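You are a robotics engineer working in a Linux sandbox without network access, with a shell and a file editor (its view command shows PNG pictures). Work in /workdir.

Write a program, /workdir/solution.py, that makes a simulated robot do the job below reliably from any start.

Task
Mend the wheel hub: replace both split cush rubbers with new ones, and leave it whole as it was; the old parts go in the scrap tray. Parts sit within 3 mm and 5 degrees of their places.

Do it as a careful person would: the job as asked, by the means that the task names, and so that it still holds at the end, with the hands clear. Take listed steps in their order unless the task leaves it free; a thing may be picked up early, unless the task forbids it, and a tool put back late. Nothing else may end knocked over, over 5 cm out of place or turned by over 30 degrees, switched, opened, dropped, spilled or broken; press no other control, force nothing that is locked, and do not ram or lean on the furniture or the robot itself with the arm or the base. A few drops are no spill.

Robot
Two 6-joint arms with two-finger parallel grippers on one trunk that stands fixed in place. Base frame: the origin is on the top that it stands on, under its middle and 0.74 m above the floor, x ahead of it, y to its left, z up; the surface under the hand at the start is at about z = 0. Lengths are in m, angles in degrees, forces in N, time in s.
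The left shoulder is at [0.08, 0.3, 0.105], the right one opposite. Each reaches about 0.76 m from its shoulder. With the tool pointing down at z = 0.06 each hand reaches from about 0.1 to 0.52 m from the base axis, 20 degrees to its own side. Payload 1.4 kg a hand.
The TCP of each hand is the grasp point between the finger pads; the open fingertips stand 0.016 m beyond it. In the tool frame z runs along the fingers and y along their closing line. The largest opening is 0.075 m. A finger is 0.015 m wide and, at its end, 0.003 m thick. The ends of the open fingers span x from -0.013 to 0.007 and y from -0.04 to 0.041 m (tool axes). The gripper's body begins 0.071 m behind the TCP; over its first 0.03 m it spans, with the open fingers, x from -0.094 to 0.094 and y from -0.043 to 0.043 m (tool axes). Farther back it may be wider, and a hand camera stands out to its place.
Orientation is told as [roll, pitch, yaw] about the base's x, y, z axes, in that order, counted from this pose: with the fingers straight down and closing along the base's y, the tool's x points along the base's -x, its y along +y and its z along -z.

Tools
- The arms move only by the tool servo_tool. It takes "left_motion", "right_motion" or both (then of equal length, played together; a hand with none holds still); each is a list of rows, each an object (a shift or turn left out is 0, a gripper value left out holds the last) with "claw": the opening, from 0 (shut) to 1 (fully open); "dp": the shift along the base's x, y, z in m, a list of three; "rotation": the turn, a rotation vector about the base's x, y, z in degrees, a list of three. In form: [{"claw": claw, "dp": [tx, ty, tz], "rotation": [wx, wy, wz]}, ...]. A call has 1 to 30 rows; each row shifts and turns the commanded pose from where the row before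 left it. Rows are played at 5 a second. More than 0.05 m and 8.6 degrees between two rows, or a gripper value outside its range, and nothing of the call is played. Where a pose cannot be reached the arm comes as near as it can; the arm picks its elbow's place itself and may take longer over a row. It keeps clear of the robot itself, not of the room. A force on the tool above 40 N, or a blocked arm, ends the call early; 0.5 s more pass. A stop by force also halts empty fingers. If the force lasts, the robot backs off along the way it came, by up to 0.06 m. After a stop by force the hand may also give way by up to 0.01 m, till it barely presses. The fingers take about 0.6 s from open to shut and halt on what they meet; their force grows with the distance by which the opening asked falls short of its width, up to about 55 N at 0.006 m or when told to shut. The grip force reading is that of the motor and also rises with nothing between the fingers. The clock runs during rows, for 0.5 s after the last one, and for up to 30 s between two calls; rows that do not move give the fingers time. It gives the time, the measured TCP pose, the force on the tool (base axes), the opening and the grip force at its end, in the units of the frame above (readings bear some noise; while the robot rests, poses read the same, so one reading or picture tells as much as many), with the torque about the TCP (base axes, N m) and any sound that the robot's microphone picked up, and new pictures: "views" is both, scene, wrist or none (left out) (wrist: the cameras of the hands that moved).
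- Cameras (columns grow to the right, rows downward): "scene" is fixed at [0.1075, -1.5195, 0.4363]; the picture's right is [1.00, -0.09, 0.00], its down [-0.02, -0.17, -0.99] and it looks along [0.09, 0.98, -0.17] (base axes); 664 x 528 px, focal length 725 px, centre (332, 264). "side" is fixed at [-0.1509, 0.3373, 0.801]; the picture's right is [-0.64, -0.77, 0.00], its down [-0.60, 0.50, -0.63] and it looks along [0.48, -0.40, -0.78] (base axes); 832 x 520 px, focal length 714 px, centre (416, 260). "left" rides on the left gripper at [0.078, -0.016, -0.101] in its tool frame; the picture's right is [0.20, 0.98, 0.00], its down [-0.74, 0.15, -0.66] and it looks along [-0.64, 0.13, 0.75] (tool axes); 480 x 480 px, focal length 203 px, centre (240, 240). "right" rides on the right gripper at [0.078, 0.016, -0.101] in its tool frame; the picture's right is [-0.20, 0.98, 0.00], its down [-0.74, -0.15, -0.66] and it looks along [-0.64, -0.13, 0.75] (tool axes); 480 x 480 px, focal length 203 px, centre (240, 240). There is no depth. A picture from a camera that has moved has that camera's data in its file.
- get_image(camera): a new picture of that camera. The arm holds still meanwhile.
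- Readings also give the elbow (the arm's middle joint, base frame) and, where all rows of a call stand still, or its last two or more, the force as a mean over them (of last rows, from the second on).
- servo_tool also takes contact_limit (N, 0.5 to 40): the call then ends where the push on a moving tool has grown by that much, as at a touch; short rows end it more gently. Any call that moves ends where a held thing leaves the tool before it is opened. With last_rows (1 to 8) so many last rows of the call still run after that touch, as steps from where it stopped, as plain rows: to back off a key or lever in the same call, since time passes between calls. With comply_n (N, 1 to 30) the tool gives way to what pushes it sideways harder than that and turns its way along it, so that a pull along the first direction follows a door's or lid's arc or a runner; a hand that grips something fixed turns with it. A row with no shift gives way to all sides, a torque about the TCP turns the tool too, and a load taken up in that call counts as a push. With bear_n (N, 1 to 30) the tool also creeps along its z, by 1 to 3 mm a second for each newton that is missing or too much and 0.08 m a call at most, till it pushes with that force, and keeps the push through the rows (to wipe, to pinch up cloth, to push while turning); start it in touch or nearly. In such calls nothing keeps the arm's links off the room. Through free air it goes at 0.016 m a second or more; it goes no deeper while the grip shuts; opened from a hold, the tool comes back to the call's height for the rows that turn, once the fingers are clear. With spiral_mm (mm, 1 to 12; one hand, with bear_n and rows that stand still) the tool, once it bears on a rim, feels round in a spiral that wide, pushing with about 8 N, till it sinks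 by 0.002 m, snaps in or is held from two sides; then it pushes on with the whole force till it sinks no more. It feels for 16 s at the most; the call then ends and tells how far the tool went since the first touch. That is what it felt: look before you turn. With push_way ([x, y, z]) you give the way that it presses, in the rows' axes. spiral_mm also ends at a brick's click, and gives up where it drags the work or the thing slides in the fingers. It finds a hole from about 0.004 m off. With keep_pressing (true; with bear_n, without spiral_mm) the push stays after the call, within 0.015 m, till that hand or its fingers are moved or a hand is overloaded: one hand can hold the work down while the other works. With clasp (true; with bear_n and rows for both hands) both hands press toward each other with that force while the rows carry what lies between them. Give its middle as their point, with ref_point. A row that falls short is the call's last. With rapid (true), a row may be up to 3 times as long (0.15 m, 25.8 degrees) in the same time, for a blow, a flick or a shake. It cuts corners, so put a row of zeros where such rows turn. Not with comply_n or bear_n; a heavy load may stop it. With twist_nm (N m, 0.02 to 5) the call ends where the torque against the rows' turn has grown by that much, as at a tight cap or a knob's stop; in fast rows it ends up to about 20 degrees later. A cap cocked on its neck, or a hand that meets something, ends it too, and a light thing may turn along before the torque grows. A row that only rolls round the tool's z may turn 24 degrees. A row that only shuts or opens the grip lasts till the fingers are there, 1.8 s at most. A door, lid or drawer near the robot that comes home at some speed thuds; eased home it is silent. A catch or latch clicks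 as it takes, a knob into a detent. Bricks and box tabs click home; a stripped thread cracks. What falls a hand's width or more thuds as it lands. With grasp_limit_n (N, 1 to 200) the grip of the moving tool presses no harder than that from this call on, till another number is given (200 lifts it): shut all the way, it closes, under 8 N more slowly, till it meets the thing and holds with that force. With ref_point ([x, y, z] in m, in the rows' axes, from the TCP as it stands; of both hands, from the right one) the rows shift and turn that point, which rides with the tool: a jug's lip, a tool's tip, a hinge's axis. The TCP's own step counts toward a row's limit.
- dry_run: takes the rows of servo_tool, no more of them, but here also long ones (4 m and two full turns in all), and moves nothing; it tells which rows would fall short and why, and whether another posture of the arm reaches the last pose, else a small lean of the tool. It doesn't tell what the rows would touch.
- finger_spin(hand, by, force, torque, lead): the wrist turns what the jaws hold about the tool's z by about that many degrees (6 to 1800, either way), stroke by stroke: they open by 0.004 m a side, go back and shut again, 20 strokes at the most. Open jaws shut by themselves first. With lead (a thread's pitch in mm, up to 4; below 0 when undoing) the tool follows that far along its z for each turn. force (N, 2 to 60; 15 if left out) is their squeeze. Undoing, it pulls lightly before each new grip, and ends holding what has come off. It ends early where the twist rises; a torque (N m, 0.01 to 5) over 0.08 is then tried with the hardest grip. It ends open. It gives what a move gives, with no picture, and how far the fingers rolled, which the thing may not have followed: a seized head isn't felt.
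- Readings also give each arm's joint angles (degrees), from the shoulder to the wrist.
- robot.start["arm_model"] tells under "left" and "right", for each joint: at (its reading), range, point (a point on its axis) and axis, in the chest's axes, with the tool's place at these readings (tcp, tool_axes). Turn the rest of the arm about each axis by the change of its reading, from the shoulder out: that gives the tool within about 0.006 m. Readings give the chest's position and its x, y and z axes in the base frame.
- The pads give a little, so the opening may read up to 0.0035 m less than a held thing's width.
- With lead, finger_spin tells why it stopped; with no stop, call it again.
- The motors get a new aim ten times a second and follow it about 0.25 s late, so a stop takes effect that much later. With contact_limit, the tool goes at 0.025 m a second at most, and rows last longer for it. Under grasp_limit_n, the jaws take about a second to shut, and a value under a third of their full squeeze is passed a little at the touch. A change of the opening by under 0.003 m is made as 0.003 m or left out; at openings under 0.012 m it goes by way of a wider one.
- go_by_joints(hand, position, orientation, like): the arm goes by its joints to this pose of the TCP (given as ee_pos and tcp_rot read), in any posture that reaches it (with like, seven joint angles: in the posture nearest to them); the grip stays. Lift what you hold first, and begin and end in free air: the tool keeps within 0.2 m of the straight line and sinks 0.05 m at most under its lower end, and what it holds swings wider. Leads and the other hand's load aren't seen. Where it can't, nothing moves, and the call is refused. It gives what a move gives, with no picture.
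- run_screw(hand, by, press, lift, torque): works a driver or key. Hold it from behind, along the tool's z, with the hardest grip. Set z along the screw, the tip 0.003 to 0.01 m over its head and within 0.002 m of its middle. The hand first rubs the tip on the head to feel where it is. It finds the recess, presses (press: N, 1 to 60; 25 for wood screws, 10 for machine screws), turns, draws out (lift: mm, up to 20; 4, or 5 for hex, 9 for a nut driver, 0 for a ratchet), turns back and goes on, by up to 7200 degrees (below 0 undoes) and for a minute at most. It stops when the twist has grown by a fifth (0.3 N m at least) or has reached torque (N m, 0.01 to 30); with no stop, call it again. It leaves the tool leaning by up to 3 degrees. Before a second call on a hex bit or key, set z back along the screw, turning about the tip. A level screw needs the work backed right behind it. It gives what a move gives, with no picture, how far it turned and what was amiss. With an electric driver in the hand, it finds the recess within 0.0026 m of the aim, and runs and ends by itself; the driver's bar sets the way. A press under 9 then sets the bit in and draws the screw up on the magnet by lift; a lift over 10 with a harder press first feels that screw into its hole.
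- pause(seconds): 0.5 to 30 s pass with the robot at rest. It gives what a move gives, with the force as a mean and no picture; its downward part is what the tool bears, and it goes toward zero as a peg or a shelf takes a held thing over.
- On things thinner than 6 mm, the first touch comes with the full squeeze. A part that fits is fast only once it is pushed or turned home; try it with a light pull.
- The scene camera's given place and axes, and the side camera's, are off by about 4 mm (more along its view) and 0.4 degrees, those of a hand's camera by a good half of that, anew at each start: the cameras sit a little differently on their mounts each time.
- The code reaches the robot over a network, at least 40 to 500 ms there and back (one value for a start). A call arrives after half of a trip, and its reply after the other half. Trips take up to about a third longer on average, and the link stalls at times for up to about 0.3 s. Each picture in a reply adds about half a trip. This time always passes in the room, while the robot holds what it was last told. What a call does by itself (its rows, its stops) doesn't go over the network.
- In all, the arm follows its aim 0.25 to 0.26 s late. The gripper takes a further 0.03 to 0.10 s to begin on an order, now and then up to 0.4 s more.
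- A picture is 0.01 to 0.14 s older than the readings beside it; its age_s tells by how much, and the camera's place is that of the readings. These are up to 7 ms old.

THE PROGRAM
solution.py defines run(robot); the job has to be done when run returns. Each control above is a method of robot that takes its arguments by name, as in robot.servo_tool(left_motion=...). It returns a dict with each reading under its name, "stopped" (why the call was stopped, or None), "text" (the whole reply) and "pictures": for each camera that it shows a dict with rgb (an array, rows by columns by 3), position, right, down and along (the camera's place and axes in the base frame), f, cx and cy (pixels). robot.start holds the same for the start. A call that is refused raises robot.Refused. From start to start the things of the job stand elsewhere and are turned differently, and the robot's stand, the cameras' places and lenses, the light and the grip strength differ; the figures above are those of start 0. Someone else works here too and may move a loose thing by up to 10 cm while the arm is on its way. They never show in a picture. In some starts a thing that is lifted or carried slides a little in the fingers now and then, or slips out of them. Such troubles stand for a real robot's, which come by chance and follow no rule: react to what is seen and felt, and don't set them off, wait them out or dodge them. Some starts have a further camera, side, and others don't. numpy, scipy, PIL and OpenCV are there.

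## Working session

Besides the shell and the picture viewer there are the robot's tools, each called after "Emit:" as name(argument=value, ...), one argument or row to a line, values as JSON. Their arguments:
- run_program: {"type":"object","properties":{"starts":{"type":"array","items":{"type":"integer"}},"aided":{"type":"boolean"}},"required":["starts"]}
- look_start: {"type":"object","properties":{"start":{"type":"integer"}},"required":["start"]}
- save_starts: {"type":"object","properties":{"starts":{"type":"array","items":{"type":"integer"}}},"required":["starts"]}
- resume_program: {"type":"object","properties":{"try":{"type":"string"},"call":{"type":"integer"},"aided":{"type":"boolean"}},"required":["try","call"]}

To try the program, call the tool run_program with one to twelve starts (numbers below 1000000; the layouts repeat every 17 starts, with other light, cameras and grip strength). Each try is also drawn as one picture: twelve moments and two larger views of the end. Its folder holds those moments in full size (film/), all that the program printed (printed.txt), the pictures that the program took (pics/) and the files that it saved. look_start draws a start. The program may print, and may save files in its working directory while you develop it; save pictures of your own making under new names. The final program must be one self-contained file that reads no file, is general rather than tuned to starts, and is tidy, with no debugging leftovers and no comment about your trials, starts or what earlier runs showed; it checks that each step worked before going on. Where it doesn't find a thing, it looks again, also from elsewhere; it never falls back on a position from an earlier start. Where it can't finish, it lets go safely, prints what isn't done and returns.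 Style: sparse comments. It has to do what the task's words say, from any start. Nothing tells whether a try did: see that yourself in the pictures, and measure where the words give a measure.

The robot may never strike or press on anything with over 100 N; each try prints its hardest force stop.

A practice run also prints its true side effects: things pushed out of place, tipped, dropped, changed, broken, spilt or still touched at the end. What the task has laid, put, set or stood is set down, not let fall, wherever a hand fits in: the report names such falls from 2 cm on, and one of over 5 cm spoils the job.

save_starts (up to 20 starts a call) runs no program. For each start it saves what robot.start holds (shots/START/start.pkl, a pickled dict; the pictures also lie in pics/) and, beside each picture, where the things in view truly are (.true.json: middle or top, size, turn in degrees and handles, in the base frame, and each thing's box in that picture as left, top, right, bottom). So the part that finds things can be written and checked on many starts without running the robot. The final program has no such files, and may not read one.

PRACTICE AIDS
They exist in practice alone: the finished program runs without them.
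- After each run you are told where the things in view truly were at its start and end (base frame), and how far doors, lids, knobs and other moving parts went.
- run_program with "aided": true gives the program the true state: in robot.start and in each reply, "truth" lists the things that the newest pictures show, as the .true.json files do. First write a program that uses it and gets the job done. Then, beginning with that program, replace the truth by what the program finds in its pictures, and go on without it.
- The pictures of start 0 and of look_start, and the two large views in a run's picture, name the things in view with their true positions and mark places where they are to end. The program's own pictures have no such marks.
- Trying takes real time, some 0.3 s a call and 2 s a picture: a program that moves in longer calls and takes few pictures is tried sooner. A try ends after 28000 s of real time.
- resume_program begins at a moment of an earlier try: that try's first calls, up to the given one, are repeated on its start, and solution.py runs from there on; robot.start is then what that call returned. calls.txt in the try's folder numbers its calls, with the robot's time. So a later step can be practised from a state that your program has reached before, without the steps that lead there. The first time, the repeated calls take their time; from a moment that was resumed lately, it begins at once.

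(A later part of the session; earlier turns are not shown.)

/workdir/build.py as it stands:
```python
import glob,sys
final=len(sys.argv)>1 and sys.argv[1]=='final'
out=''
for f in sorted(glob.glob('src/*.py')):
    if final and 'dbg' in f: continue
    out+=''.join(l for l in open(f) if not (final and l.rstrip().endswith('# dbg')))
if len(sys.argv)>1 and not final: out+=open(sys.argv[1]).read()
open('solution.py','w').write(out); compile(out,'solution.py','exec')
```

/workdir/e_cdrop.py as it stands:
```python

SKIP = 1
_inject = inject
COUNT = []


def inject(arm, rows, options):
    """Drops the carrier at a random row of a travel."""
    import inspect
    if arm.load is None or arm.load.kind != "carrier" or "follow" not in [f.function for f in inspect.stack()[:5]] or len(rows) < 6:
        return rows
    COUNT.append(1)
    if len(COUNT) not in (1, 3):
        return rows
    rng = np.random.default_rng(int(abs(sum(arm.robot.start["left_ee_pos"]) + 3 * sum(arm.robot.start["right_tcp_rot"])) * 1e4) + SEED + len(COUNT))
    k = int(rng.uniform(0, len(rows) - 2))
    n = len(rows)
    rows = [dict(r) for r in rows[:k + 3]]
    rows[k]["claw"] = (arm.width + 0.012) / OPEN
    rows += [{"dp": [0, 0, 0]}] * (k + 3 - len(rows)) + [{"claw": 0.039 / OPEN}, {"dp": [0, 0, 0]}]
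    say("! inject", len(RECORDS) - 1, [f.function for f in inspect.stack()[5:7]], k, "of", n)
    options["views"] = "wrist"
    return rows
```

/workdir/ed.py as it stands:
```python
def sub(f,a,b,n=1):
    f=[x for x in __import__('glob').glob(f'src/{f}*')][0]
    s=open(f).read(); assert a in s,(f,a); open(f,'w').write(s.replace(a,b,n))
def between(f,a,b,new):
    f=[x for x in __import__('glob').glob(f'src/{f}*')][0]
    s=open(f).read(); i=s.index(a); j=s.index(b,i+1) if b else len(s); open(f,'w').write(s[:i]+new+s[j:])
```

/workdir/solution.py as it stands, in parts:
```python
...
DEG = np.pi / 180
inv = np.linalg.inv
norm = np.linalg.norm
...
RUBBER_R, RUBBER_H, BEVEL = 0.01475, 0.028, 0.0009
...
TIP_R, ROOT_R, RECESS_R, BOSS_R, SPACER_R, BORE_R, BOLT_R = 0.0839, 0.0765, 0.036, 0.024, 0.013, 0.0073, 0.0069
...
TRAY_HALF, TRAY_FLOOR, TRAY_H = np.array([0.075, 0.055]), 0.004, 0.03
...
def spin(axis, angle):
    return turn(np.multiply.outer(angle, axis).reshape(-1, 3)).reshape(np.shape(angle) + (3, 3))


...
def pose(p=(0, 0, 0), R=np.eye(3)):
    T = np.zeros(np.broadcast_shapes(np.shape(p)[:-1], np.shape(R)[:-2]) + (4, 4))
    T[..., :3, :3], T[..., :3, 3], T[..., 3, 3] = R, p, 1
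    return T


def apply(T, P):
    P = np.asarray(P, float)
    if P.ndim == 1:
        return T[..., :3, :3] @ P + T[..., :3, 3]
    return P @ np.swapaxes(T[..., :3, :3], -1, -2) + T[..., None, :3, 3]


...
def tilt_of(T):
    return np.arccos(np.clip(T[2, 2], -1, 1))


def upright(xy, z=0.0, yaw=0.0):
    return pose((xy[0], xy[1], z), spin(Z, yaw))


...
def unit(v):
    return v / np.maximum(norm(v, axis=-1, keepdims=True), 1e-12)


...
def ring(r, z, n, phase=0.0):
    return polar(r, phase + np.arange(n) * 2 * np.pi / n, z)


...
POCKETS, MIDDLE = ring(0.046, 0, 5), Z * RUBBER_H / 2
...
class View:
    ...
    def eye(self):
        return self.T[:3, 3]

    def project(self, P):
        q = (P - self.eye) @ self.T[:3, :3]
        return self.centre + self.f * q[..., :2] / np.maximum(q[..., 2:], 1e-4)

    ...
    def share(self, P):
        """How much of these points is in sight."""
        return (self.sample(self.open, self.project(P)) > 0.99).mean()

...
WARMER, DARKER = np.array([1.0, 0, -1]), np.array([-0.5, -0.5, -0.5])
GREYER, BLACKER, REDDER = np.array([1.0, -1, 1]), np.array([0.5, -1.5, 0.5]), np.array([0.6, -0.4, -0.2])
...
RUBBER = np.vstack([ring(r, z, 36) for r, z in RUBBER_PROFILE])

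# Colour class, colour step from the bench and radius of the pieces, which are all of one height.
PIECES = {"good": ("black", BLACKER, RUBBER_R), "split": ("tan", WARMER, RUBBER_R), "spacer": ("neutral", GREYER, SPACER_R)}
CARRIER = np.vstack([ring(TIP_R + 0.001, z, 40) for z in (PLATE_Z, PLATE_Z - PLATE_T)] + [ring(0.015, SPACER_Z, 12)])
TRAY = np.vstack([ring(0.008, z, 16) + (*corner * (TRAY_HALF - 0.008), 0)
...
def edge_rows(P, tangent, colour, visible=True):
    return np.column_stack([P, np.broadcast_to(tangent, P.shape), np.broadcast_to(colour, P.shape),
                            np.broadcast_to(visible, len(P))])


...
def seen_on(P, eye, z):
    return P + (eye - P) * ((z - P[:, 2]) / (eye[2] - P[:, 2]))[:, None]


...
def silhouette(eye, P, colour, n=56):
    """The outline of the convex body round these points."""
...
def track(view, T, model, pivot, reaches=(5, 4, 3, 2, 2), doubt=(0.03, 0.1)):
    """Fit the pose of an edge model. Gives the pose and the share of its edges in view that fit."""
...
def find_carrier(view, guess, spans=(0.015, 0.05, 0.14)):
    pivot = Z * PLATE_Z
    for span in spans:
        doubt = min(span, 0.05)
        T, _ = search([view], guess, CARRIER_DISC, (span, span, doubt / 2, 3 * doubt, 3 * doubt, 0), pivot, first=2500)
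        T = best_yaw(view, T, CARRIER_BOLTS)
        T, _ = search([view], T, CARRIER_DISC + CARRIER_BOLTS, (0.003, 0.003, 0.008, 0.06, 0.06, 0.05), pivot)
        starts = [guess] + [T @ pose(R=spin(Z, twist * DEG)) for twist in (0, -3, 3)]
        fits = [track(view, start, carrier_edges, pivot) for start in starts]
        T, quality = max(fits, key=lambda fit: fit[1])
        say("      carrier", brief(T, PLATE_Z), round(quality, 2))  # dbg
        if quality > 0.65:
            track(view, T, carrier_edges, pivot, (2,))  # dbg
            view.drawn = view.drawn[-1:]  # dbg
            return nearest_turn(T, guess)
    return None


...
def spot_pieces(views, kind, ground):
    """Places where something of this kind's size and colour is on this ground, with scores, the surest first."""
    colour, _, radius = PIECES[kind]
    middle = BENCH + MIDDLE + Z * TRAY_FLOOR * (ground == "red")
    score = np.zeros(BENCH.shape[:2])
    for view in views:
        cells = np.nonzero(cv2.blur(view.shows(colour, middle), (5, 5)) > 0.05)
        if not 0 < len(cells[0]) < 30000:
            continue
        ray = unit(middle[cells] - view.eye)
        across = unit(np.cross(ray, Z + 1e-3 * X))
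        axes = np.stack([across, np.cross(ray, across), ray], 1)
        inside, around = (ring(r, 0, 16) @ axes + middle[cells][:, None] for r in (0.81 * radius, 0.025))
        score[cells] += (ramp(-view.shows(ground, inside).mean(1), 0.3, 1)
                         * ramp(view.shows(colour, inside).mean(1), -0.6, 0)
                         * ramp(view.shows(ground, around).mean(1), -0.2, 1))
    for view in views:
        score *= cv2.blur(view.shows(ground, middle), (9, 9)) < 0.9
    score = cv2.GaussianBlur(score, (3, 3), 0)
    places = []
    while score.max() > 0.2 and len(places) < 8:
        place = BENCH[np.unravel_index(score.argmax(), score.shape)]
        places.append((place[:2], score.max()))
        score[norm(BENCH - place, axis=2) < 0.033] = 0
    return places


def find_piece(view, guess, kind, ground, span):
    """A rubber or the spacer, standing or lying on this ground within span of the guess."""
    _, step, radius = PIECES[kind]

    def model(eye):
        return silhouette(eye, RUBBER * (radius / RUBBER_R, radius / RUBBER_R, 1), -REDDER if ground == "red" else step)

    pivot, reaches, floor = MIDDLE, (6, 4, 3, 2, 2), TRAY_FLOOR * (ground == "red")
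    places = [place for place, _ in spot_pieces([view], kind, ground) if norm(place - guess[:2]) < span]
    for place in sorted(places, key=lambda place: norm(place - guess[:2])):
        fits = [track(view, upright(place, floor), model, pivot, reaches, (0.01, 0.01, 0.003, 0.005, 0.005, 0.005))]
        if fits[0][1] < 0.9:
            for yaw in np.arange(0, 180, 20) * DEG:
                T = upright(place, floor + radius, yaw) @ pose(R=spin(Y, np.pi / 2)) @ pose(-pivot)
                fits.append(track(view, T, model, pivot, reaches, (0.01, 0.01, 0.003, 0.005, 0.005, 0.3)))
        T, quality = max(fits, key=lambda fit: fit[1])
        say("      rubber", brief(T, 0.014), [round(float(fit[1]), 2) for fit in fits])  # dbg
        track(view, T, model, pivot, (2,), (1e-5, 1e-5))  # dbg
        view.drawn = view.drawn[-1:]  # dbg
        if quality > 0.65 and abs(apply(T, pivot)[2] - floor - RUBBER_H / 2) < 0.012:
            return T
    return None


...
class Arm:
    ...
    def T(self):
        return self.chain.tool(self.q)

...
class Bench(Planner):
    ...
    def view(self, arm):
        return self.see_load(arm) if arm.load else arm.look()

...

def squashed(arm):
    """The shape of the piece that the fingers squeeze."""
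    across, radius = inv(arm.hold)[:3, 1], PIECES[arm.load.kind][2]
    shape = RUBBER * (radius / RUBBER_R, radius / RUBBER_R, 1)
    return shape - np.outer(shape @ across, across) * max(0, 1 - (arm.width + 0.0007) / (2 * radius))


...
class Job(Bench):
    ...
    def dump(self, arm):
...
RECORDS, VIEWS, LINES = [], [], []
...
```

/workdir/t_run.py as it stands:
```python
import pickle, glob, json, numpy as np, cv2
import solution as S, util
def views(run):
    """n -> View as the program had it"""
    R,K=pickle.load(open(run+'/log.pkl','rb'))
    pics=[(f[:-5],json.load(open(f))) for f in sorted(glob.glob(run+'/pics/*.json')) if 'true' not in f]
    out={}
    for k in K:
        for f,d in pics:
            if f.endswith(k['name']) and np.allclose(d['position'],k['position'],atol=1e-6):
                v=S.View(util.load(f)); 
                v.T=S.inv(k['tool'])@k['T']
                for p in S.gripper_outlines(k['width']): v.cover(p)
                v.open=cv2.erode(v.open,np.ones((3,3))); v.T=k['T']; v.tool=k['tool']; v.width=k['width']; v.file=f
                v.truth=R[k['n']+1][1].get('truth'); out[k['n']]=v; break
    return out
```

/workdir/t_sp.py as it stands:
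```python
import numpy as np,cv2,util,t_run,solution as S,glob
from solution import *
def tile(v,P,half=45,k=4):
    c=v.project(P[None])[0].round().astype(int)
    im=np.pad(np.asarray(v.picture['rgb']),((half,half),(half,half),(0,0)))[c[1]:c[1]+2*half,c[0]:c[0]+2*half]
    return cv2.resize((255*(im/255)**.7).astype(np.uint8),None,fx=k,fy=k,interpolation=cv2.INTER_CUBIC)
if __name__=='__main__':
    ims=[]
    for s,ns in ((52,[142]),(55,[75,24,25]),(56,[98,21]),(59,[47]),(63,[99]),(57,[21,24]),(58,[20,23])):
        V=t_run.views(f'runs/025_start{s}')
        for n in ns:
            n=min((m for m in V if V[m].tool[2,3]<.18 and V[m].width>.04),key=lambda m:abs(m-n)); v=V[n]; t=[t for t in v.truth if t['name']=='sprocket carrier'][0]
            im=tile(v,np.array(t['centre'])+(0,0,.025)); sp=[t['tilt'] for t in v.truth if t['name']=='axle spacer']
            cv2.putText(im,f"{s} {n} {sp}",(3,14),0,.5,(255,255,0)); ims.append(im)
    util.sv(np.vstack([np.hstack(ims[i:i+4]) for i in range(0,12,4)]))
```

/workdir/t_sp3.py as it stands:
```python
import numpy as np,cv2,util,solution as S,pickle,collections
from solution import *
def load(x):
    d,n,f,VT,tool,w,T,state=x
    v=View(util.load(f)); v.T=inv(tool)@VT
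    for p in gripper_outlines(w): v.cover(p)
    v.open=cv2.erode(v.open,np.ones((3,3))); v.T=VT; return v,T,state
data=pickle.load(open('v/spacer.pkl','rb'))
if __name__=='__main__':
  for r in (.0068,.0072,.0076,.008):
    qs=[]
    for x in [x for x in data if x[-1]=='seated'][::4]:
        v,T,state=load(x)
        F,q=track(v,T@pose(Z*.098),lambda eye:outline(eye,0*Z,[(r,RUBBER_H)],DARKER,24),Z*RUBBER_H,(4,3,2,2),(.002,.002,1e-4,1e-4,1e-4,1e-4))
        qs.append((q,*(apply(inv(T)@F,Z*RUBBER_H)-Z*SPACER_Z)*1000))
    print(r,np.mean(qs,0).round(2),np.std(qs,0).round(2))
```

```bash
cd /workdir && for s in 69 70 72 74; do echo == $s; grep -E "^      (rubber|spot)|^!|^  grasp|^  set" runs/027_start$s/log.txt | cut -c1-170 | head -14; done; ls runs/027_start70 | head -50 | tr '\n' ' '
```

```text
== 69
      spot bench [0.162 0.176] 2.65 True
      spot bench [0.094 0.092] 1.86 True
      spot bench [ 0.082 -0.208] 0.34 False
      spot bench [ 0.086 -0.38 ] 0.25 False
      spot bench [ 0.278 -0.364] 0.25 True
      spot bench [ 0.014 -0.044] 0.23 False
  grasp spacer right 1.12 lean 16 [57. 12. 90. 59. 89. -3.]
  set aside [ 286.4 -182.1   34.2] rot [-42.6 158.9   5.9] 0.58
      rubber [ 294.3 -177.9   11.5] rot [0. 0. 0.] [0.64, 0.46, 0.55, 0.55, 0.41, 0.36, 0.3, 0.21, 0.21, 0.41]
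! the spacer is not in sight
      spot bench [0.166 0.18 ] 0.82 False
      spot bench [0.094 0.092] 0.81 False
      spot bench [ 0.298 -0.188] 0.31 True
      spot bench [ 0.082 -0.208] 0.2 False
== 70
      spot bench [ 0.206 -0.164] 2.35 True
      spot bench [ 0.434 -0.04 ] 0.75 True
      spot bench [0.082 0.208] 0.59 False
      spot bench [ 0.082 -0.216] 0.58 False
      spot bench [ 0.01  -0.044] 0.22 False
  grasp spacer right 1.12 lean 16 [45. 11. 91. 61. 89. -2.]
  set aside [150.5  15.6  33. ] rot [-118.6  118.6   16.7] 0.53
! tilt 0
      rubber [151.2  24.2  10.5] rot [-0. -0. -0.] [0.46, 0.21, 0.2, 0.41, 0.43, 0.39, 0.41, 0.41, 0.32, 0.21]
! the spacer is not in sight
      spot bench [ 0.206 -0.168] 0.85 False
  grasp spacer right 1.12 lean 16 [44. 11. 91. 61. 89. -3.]
      spot bench [ 0.206 -0.164] 1.33 False
      spot bench [0.158 0.016] 0.65 True
== 72
      spot bench [0.21  0.092] 2.08 True
      spot bench [ 0.438 -0.124] 0.74 True
      spot bench [0.078 0.208] 0.51 False
      spot bench [ 0.074 -0.396] 0.2 False
  grasp spacer right 1.12 lean 16 [44. 12. 90. 62. 90.  6.]
  set aside [ 345.1 -219.7   34.3] rot [  0.  163.9   0. ] 0.54
      rubber [ 352.5 -220.6   11.7] rot [-0.  0. -0.] [0.77, 0.71, 0.66, 0.45, 0.2, 0.21, 0.23, 0.34, 0.59, 0.7]
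      spot bench [0.21  0.096] 0.88 False
      spot bench [ 0.358 -0.224] 0.39 True
      spot bench [ 0.442 -0.12 ] 0.33 False
      spot bench [ 0.498 -0.26 ] 0.22 False
  grasp spacer right 1.12 lean 16 [44. 11. 91. 62. 90.  6.]
      spot bench [0.21  0.096] 0.86 False
      spot bench [ 0.442 -0.12 ] 0.27 False
== 74
      spot bench [ 0.342 -0.164] 2.25 True
      spot bench [0.29  0.108] 2.12 True
      spot bench [0.078 0.212] 0.46 False
      spot bench [ 0.39 -0.36] 0.27 True
      spot bench [0.394 0.364] 0.22 True
  grasp spacer right 1.12 lean 16 [44. 11. 90. 62. 90. -3.]
  set aside [148.8  15.   34.4] rot [-118.8  118.8   16.8] 0.53
      rubber [149.3  23.3  13.2] rot [-56.   76.8  56. ] [0.16, 0.21, 0.36, 0.34, 0.43, 0.41, 0.43, 0.27, 0.32, 0.21]
! the spacer is not in sight
      spot bench [ 0.346 -0.168] 0.56 False
      spot bench [0.286 0.112] 0.5 False
  grasp spacer right 1.12 lean 16 [44. 12. 90. 62. 90. -3.]
      spot bench [ 0.346 -0.168] 0.56 False
      spot bench [0.286 0.112] 0.49 False
calls.txt film film.png log.pkl log.txt o000_left.jpg o000_right.jpg o001_left.jpg o002_right.jpg o004_left.jpg o006_right.jpg o007_right.jpg o008_right.jpg o019_right.jpg o022_right.jpg o024_left.jpg o026_right.jpg o027_right.jpg o032_right.jpg o034_left.jpg o035_left.jpg o037_right.jpg o038_right.jpg o039_right.jpg o041_left.jpg o043_right.jpg o044_right.jpg o048_right.jpg o050_left.jpg o051_left.jpg o053_right.jpg o054_right.jpg o055_right.jpg o057_left.jpg o059_right.jpg o060_right.jpg o064_right.jpg o066_left.jpg o067_left.jpg o069_right.jpg o070_right.jpg o071_right.jpg o073_left.jpg o075_right.jpg o076_right.jpg o080_right.jpg o082_left.jpg o083_left.jpg o085_right.jpg o086_right.jpg 
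```

```bash
cd /workdir && cat > t_sp6.py <<'E'
import t_run,util,cv2,numpy as np,sys,pickle,glob
from solution import *
from t_sp import tile
out=[]
for d in sorted(glob.glob('runs/027_*')+glob.glob('runs/026_*')+glob.glob('runs/025_*')):
    V=t_run.views(d)
    for n,v in V.items():
        t=[t for t in v.truth or [] if t['name']=='axle spacer']
        if t and abs(t[0]['centre'][2]-.0135)<.002 and v.width>.035:
            P=np.array(t[0]['centre'])
            if v.share(P+ring(.02,0,8))==1 and norm(v.eye-P)<.4 and ((P-v.eye)@v.T[:3,2])>0:
                out.append((d,n,v.file,v.T,v.tool,v.width,P,t[0]['tilt']))
pickle.dump(out,open('v/spacer_bench.pkl','wb')); print(len(out))
E
python3 t_sp6.py; cat > t_sp7.py <<'E'
import t_sp3,pickle,util
from solution import *
from t_sp import tile
data=pickle.load(open('v/spacer_bench.pkl','rb'))
def load(x): return t_sp3.load(x)
if __name__=='__main__':
    ims=[];seen={}
    for x in data:
        v,P,tilt=load(x)
        if norm(v.eye-P)>.26 or seen.get(x[0],0)>=2: continue
        seen[x[0]]=seen.get(x[0],0)+1
        im=tile(v,P,32,3); 
        c=v.project(P[None])[0].round().astype(int)
        m=np.dstack([v.classes[k] for k in('neutral','bench','black')]); m=np.pad(m,((32,32),(32,32),(0,0)))[c[1]:c[1]+64,c[0]:c[0]+64]
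        cv2.putText(im,f"{x[0][5:]} {x[1]} {tilt}",(3,14),0,.4,(255,255,0)); ims.append(np.hstack([im,cv2.resize((m*255).astype(np.uint8),None,fx=3,fy=3)]))
    ims=ims[-24:]; ims+= [0*ims[0]]*(-len(ims)%4)
    util.sv(np.vstack([np.hstack(ims[i:i+4]) for i in range(0,len(ims),4)]))
E
python3 t_sp7.py
```

```text
143
```

View /workdir/v/a.png

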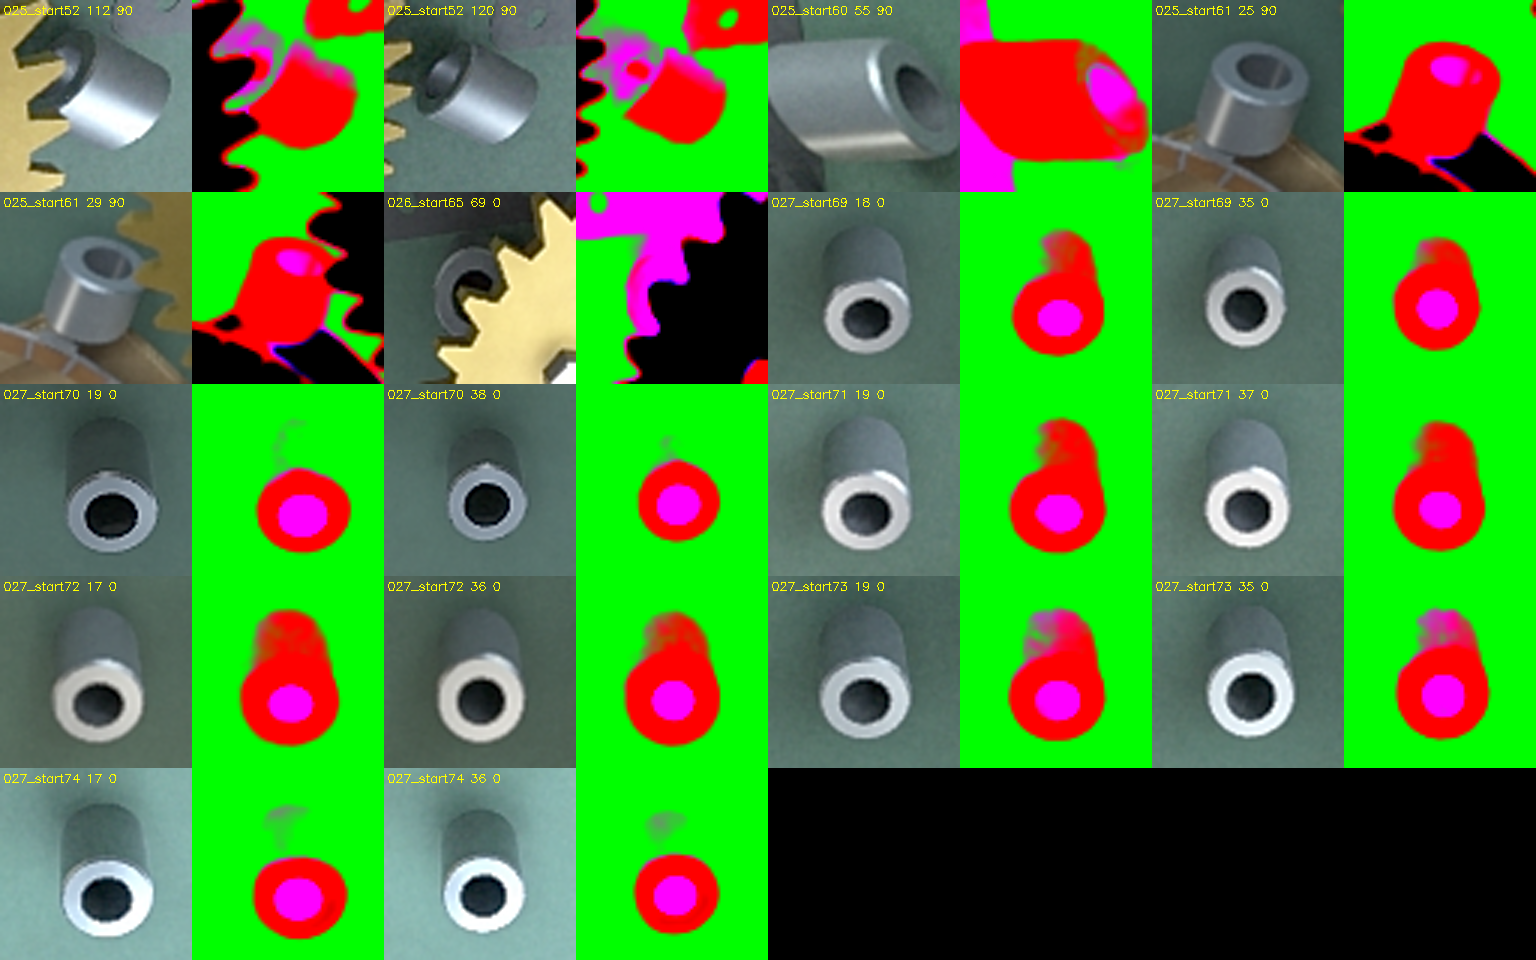

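```bash
cd /workdir && python3 - <<'E'
from ed import *
between('2','\n# Colour class, colour step','CARRIER = np.vstack(','''SPACER = RUBBER * (SPACER_R / RUBBER_R, SPACER_R / RUBBER_R, 1)
PIECES = {"good": ("black", BLACKER, RUBBER), "split": ("tan", WARMER, RUBBER), "spacer": ("neutral", 0 * Z, SPACER)}
''')
sub('3','''    colour, _, radius = PIECES[kind]
''','''    colour, _, shape = PIECES[kind]
''')
sub('3','for r in (0.81 * radius, 0.025))','for r in (0.81 * shape[:, 0].max(), 0.025))')
between('3','def find_piece','        T, quality = max(fits','''def find_piece(view, guess, kind, ground, span):
    """A rubber or the spacer, standing or lying on this ground within span of the guess."""
    _, step, shape = PIECES[kind]

    def model(eye):
        edges = silhouette(eye, shape, -REDDER if ground == "red" else step)
        if kind != "spacer":
            return edges
        bore = ring(BORE_R, RUBBER_H * (eye[2] > 0), 24)
        return np.vstack([edges, edge_rows(bore, unit(np.cross(Z, bore)), 0 * Z, abs(unit(eye - bore[0])[2]) > 0.3)])

    pivot, reaches, floor = MIDDLE, (6, 4, 3, 2, 2), TRAY_FLOOR * (ground == "red")
    places = [place for place, _ in spot_pieces([view], kind, ground) if norm(place - guess[:2]) < span]
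    for place in sorted(places, key=lambda place: norm(place - guess[:2])):
        # The spacer's side mirrors the bench, so what is spotted may be its top alone.
        starts = [seen_on(upright(place, floor)[None, :3, 3] + MIDDLE, view.eye, floor + z)[0] for z in (0.014, 0.025)]
        fits = [track(view, upright(start, floor), model, pivot, reaches, (0.01, 0.01, 0.003, 0.005, 0.005, 0.005))
                for start in starts[:1 + (kind == "spacer")]]
        if max(quality for _, quality in fits) < 0.9:
            for yaw in np.arange(0, 180, 20) * DEG:
                T = upright(place, floor + shape[:, 0].max(), yaw) @ pose(R=spin(Y, np.pi / 2)) @ pose(-pivot)
                fits.append(track(view, T, model, pivot, reaches, (0.01, 0.01, 0.003, 0.005, 0.005, 0.3)))
''')
between('7','def squashed',None,'''def squashed(arm):
    """The shape of the piece that the fingers squeeze."""
    across, shape = inv(arm.hold)[:3, 1], PIECES[arm.load.kind][2]
    return shape - np.outer(shape @ across, across) * max(0, 1 - (arm.width + 0.0007) / np.ptp(shape[:, 0]))
''')
E
python3 build.py e_spacer.py; cat > t_sp8.py <<'E'
from t_sp7 import *
import solution as S,re
rows=[]
for x in data:
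    v,P,tilt=load(x)
    d=norm(v.eye-P)
    S.LINES.clear()
    sp=[s for p,s in spot_pieces([v],'spacer','bench') if norm(p-P[:2])<.025]
    if d>.26: rows.append(('far',tilt,round(float(sp[0]),2) if sp else 0)); continue
    T=find_piece(v,P,'spacer','bench',.05)
    q=re.findall(r'\[([^\]]*)\]$',S.LINES[-1])[0] if S.LINES else ''
    print(x[0][5:],x[1],tilt,'d%.2f'%d,'spot %.2f'%(sp[0] if sp else 0),None if T is None else (((apply(T,MIDDLE)-P)*1000).round(1),round(tilt_of(T)/DEG)),max(eval(q or '0,')))
print(sorted(r[2] for r in rows if r[1]<10)); print(sorted(r[2] for r in rows if r[1]>10))
E
python3 t_sp8.py
```

```text
025_start52 112 90 d0.22 spot 0.00 None 0
025_start52 120 90 d0.25 spot 0.26 (array([ 2.3, -1.2, -1.9]), 90) 0.7
025_start52 125 90 d0.22 spot 0.30 (array([ 2.8, -0.3, -2.5]), 90) 0.84
025_start52 126 90 d0.20 spot 0.22 None 0.27
025_start52 130 90 d0.21 spot 0.00 None 0.27
025_start60 55 90 d0.24 spot 0.44 (array([-0. , -1.3, -0.7]), 90) 0.85
025_start61 25 90 d0.24 spot 0.40 (array([ 1.4, -0.3, -0. ]), 90) 0.97
025_start61 29 90 d0.26 spot 0.00 None 0
026_start65 69 0 d0.25 spot 0.00 None 0
027_start69 18 0 d0.20 spot 0.59 (array([ 1.8,  0.7, -1.8]), 0) 0.89
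027_start69 35 0 d0.22 spot 0.70 (array([ 2.8, -0.9, -4.1]), 0) 0.86
027_start69 39 0 d0.22 spot 0.65 (array([ 2.1, -0.4, -3.6]), 0) 0.91
027_start69 45 0 d0.23 spot 0.73 (array([ 2.7, -2.1, -4.5]), 0) 0.88
027_start69 46 0 d0.16 spot 0.66 (array([ 0.2,  0.1, -1.2]), 0) 0.89
027_start70 19 0 d0.19 spot 0.37 (array([-3. ,  2.6, -0.4]), 0) 0.96
027_start70 38 0 d0.22 spot 0.48 (array([-1.4,  1.9, -0.8]), 0) 0.91
027_start70 54 0 d0.22 spot 0.47 (array([-2.2,  2.1, -2. ]), 0) 0.93
027_start70 70 0 d0.22 spot 0.48 (array([-1. ,  2. , -1.8]), 0) 0.96
027_start70 86 0 d0.22 spot 0.39 (array([-1.3,  2.3, -0.7]), 0) 0.93
027_start70 103 0 d0.22 spot 0.38 (array([-0.5,  3.4, -1.7]), 0) 0.95
027_start70 117 0 d0.22 spot 0.44 (array([-0.2,  2.7, -1.1]), 0) 0.91
027_start70 133 0 d0.22 spot 0.39 (array([-0.8,  3.6, -1.7]), 0) 0.91
027_start70 150 0 d0.22 spot 0.36 (array([-0.4,  2.8, -0.3]), 0) 0.95
027_start71 19 0 d0.19 spot 0.57 (array([ 2. ,  0.8, -2. ]), 0) 0.91
027_start71 37 0 d0.21 spot 0.66 (array([ 2.4, -0.2, -2.7]), 0) 0.88
027_start71 38 0 d0.15 spot 0.58 (array([ 1.8, -0.2, -1.6]), 0) 0.86
027_start72 17 0 d0.19 spot 0.72 (array([ 2.9, -0.7, -2.7]), 0) 0.84
027_start72 36 0 d0.21 spot 0.70 (array([ 3. , -0.1, -4. ]), 0) 0.81
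027_start72 52 0 d0.21 spot 0.64 (array([ 2.9,  0.1, -3.3]), 0) 0.84
027_start72 53 0 d0.15 spot 0.59 (array([ 2.1, -0.3, -1.9]), 0) 0.86
027_start72 80 90 d0.22 spot 0.73 (array([-0.1,  0.8, -2.5]), 90) 0.85
027_start72 81 90 d0.22 spot 0.57 (array([-2.2,  2.2, -3. ]), 90) 0.91
027_start72 92 180 d0.16 spot 0.30 (array([ 2.3,  0.5, -0.8]), 0) 0.82
027_start72 108 180 d0.22 spot 0.75 (array([ 0.5, -1. , -3.9]), 0) 0.99
027_start72 109 180 d0.15 spot 0.68 (array([-0.3, -0.7, -1.4]), 0) 0.96
027_start73 19 0 d0.19 spot 0.64 (array([ 1.4, -1.2, -2.9]), 0) 0.82
027_start73 35 0 d0.21 spot 0.60 (array([ 1.3, -0.4, -3.7]), 0) 0.88
027_start73 36 0 d0.15 spot 0.52 (array([ 0.2,  0.3, -1.8]), 0) 0.9
027_start74 17 0 d0.19 spot 0.41 (array([-1.4,  2. ,  0.5]), 0) 0.97
027_start74 36 0 d0.22 spot 0.43 (array([-0. ,  1.9,  0.2]), 0) 0.96
027_start74 53 0 d0.22 spot 0.40 (array([-0.6,  2.1,  0.1]), 0) 0.94
027_start74 69 0 d0.21 spot 0.36 (array([ 0.4,  2.2, -0.3]), 0) 0.95
027_start74 85 0 d0.22 spot 0.38 (array([1. , 1.8, 0.7]), 0) 0.91
027_start74 101 0 d0.22 spot 0.42 (array([-0.6,  2. ,  0. ]), 0) 0.95
027_start74 115 0 d0.21 spot 0.34 (array([-0.9,  2. ,  0.3]), 0) 0.93
027_start74 131 0 d0.22 spot 0.40 (array([-1.8,  2.8, -0. ]), 0) 0.96
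027_start74 147 0 d0.21 spot 0.39 (array([-1.1,  2.7, -0. ]), 0) 0.96
027_start74 166 0 d0.21 spot 0.36 (array([-0.3,  2.2,  0.7]), 0) 0.9
027_start74 187 0 d0.21 spot 0.44 (array([-2.1,  2.6, -0.3]), 0) 0.96
027_start74 204 0 d0.22 spot 0.36 (array([-1.1,  2.9, -0.4]), 0) 0.94
[0, 0, 0, 0, 0, 0, 0, 0, 0, 0, 0, 0, 0, 0, 0, 0, 0, 0, 0, 0, 0, 0, 0, 0, 0, 0, 0, 0, 0, 0, 0, 0, 0, 0, 0, 0, 0, 0, 0, 0, 0.21, 0.21, 0.22, 0.22, 0.22, 0.23, 0.24, 0.24, 0.25, 0.26, 0.31, 0.32, 0.34, 0.37, 0.45, 0.45, 0.47, 0.47, 0.5, 0.51, 0.51, 0.51, 0.59, 0.59, 0.61, 0.61, 0.64, 0.65, 0.65, 0.66, 0.66, 0.66, 0.67, 0.67, 0.67, 0.68, 0.68, 0.69, 0.7, 0.71, 0.71, 0.72]
[0, 0.42, 0.44, 0.46, 0.51, 0.52, 0.55, 0.56, 0.59, 0.61, 0.67]
```

```bash
cd /workdir && sed -i 's/if len(COUNT) not in (1, 3):/if len(COUNT) != WHICH(arm):/' e_cdrop.py && cat >> e_cdrop.py <<'E'


def WHICH(arm):
    return 1 + int(abs(sum(arm.robot.start["right_ee_pos"])) * 1e4) % 2
E
python3 build.py e_cdrop.py
```

```text
(no output)
```

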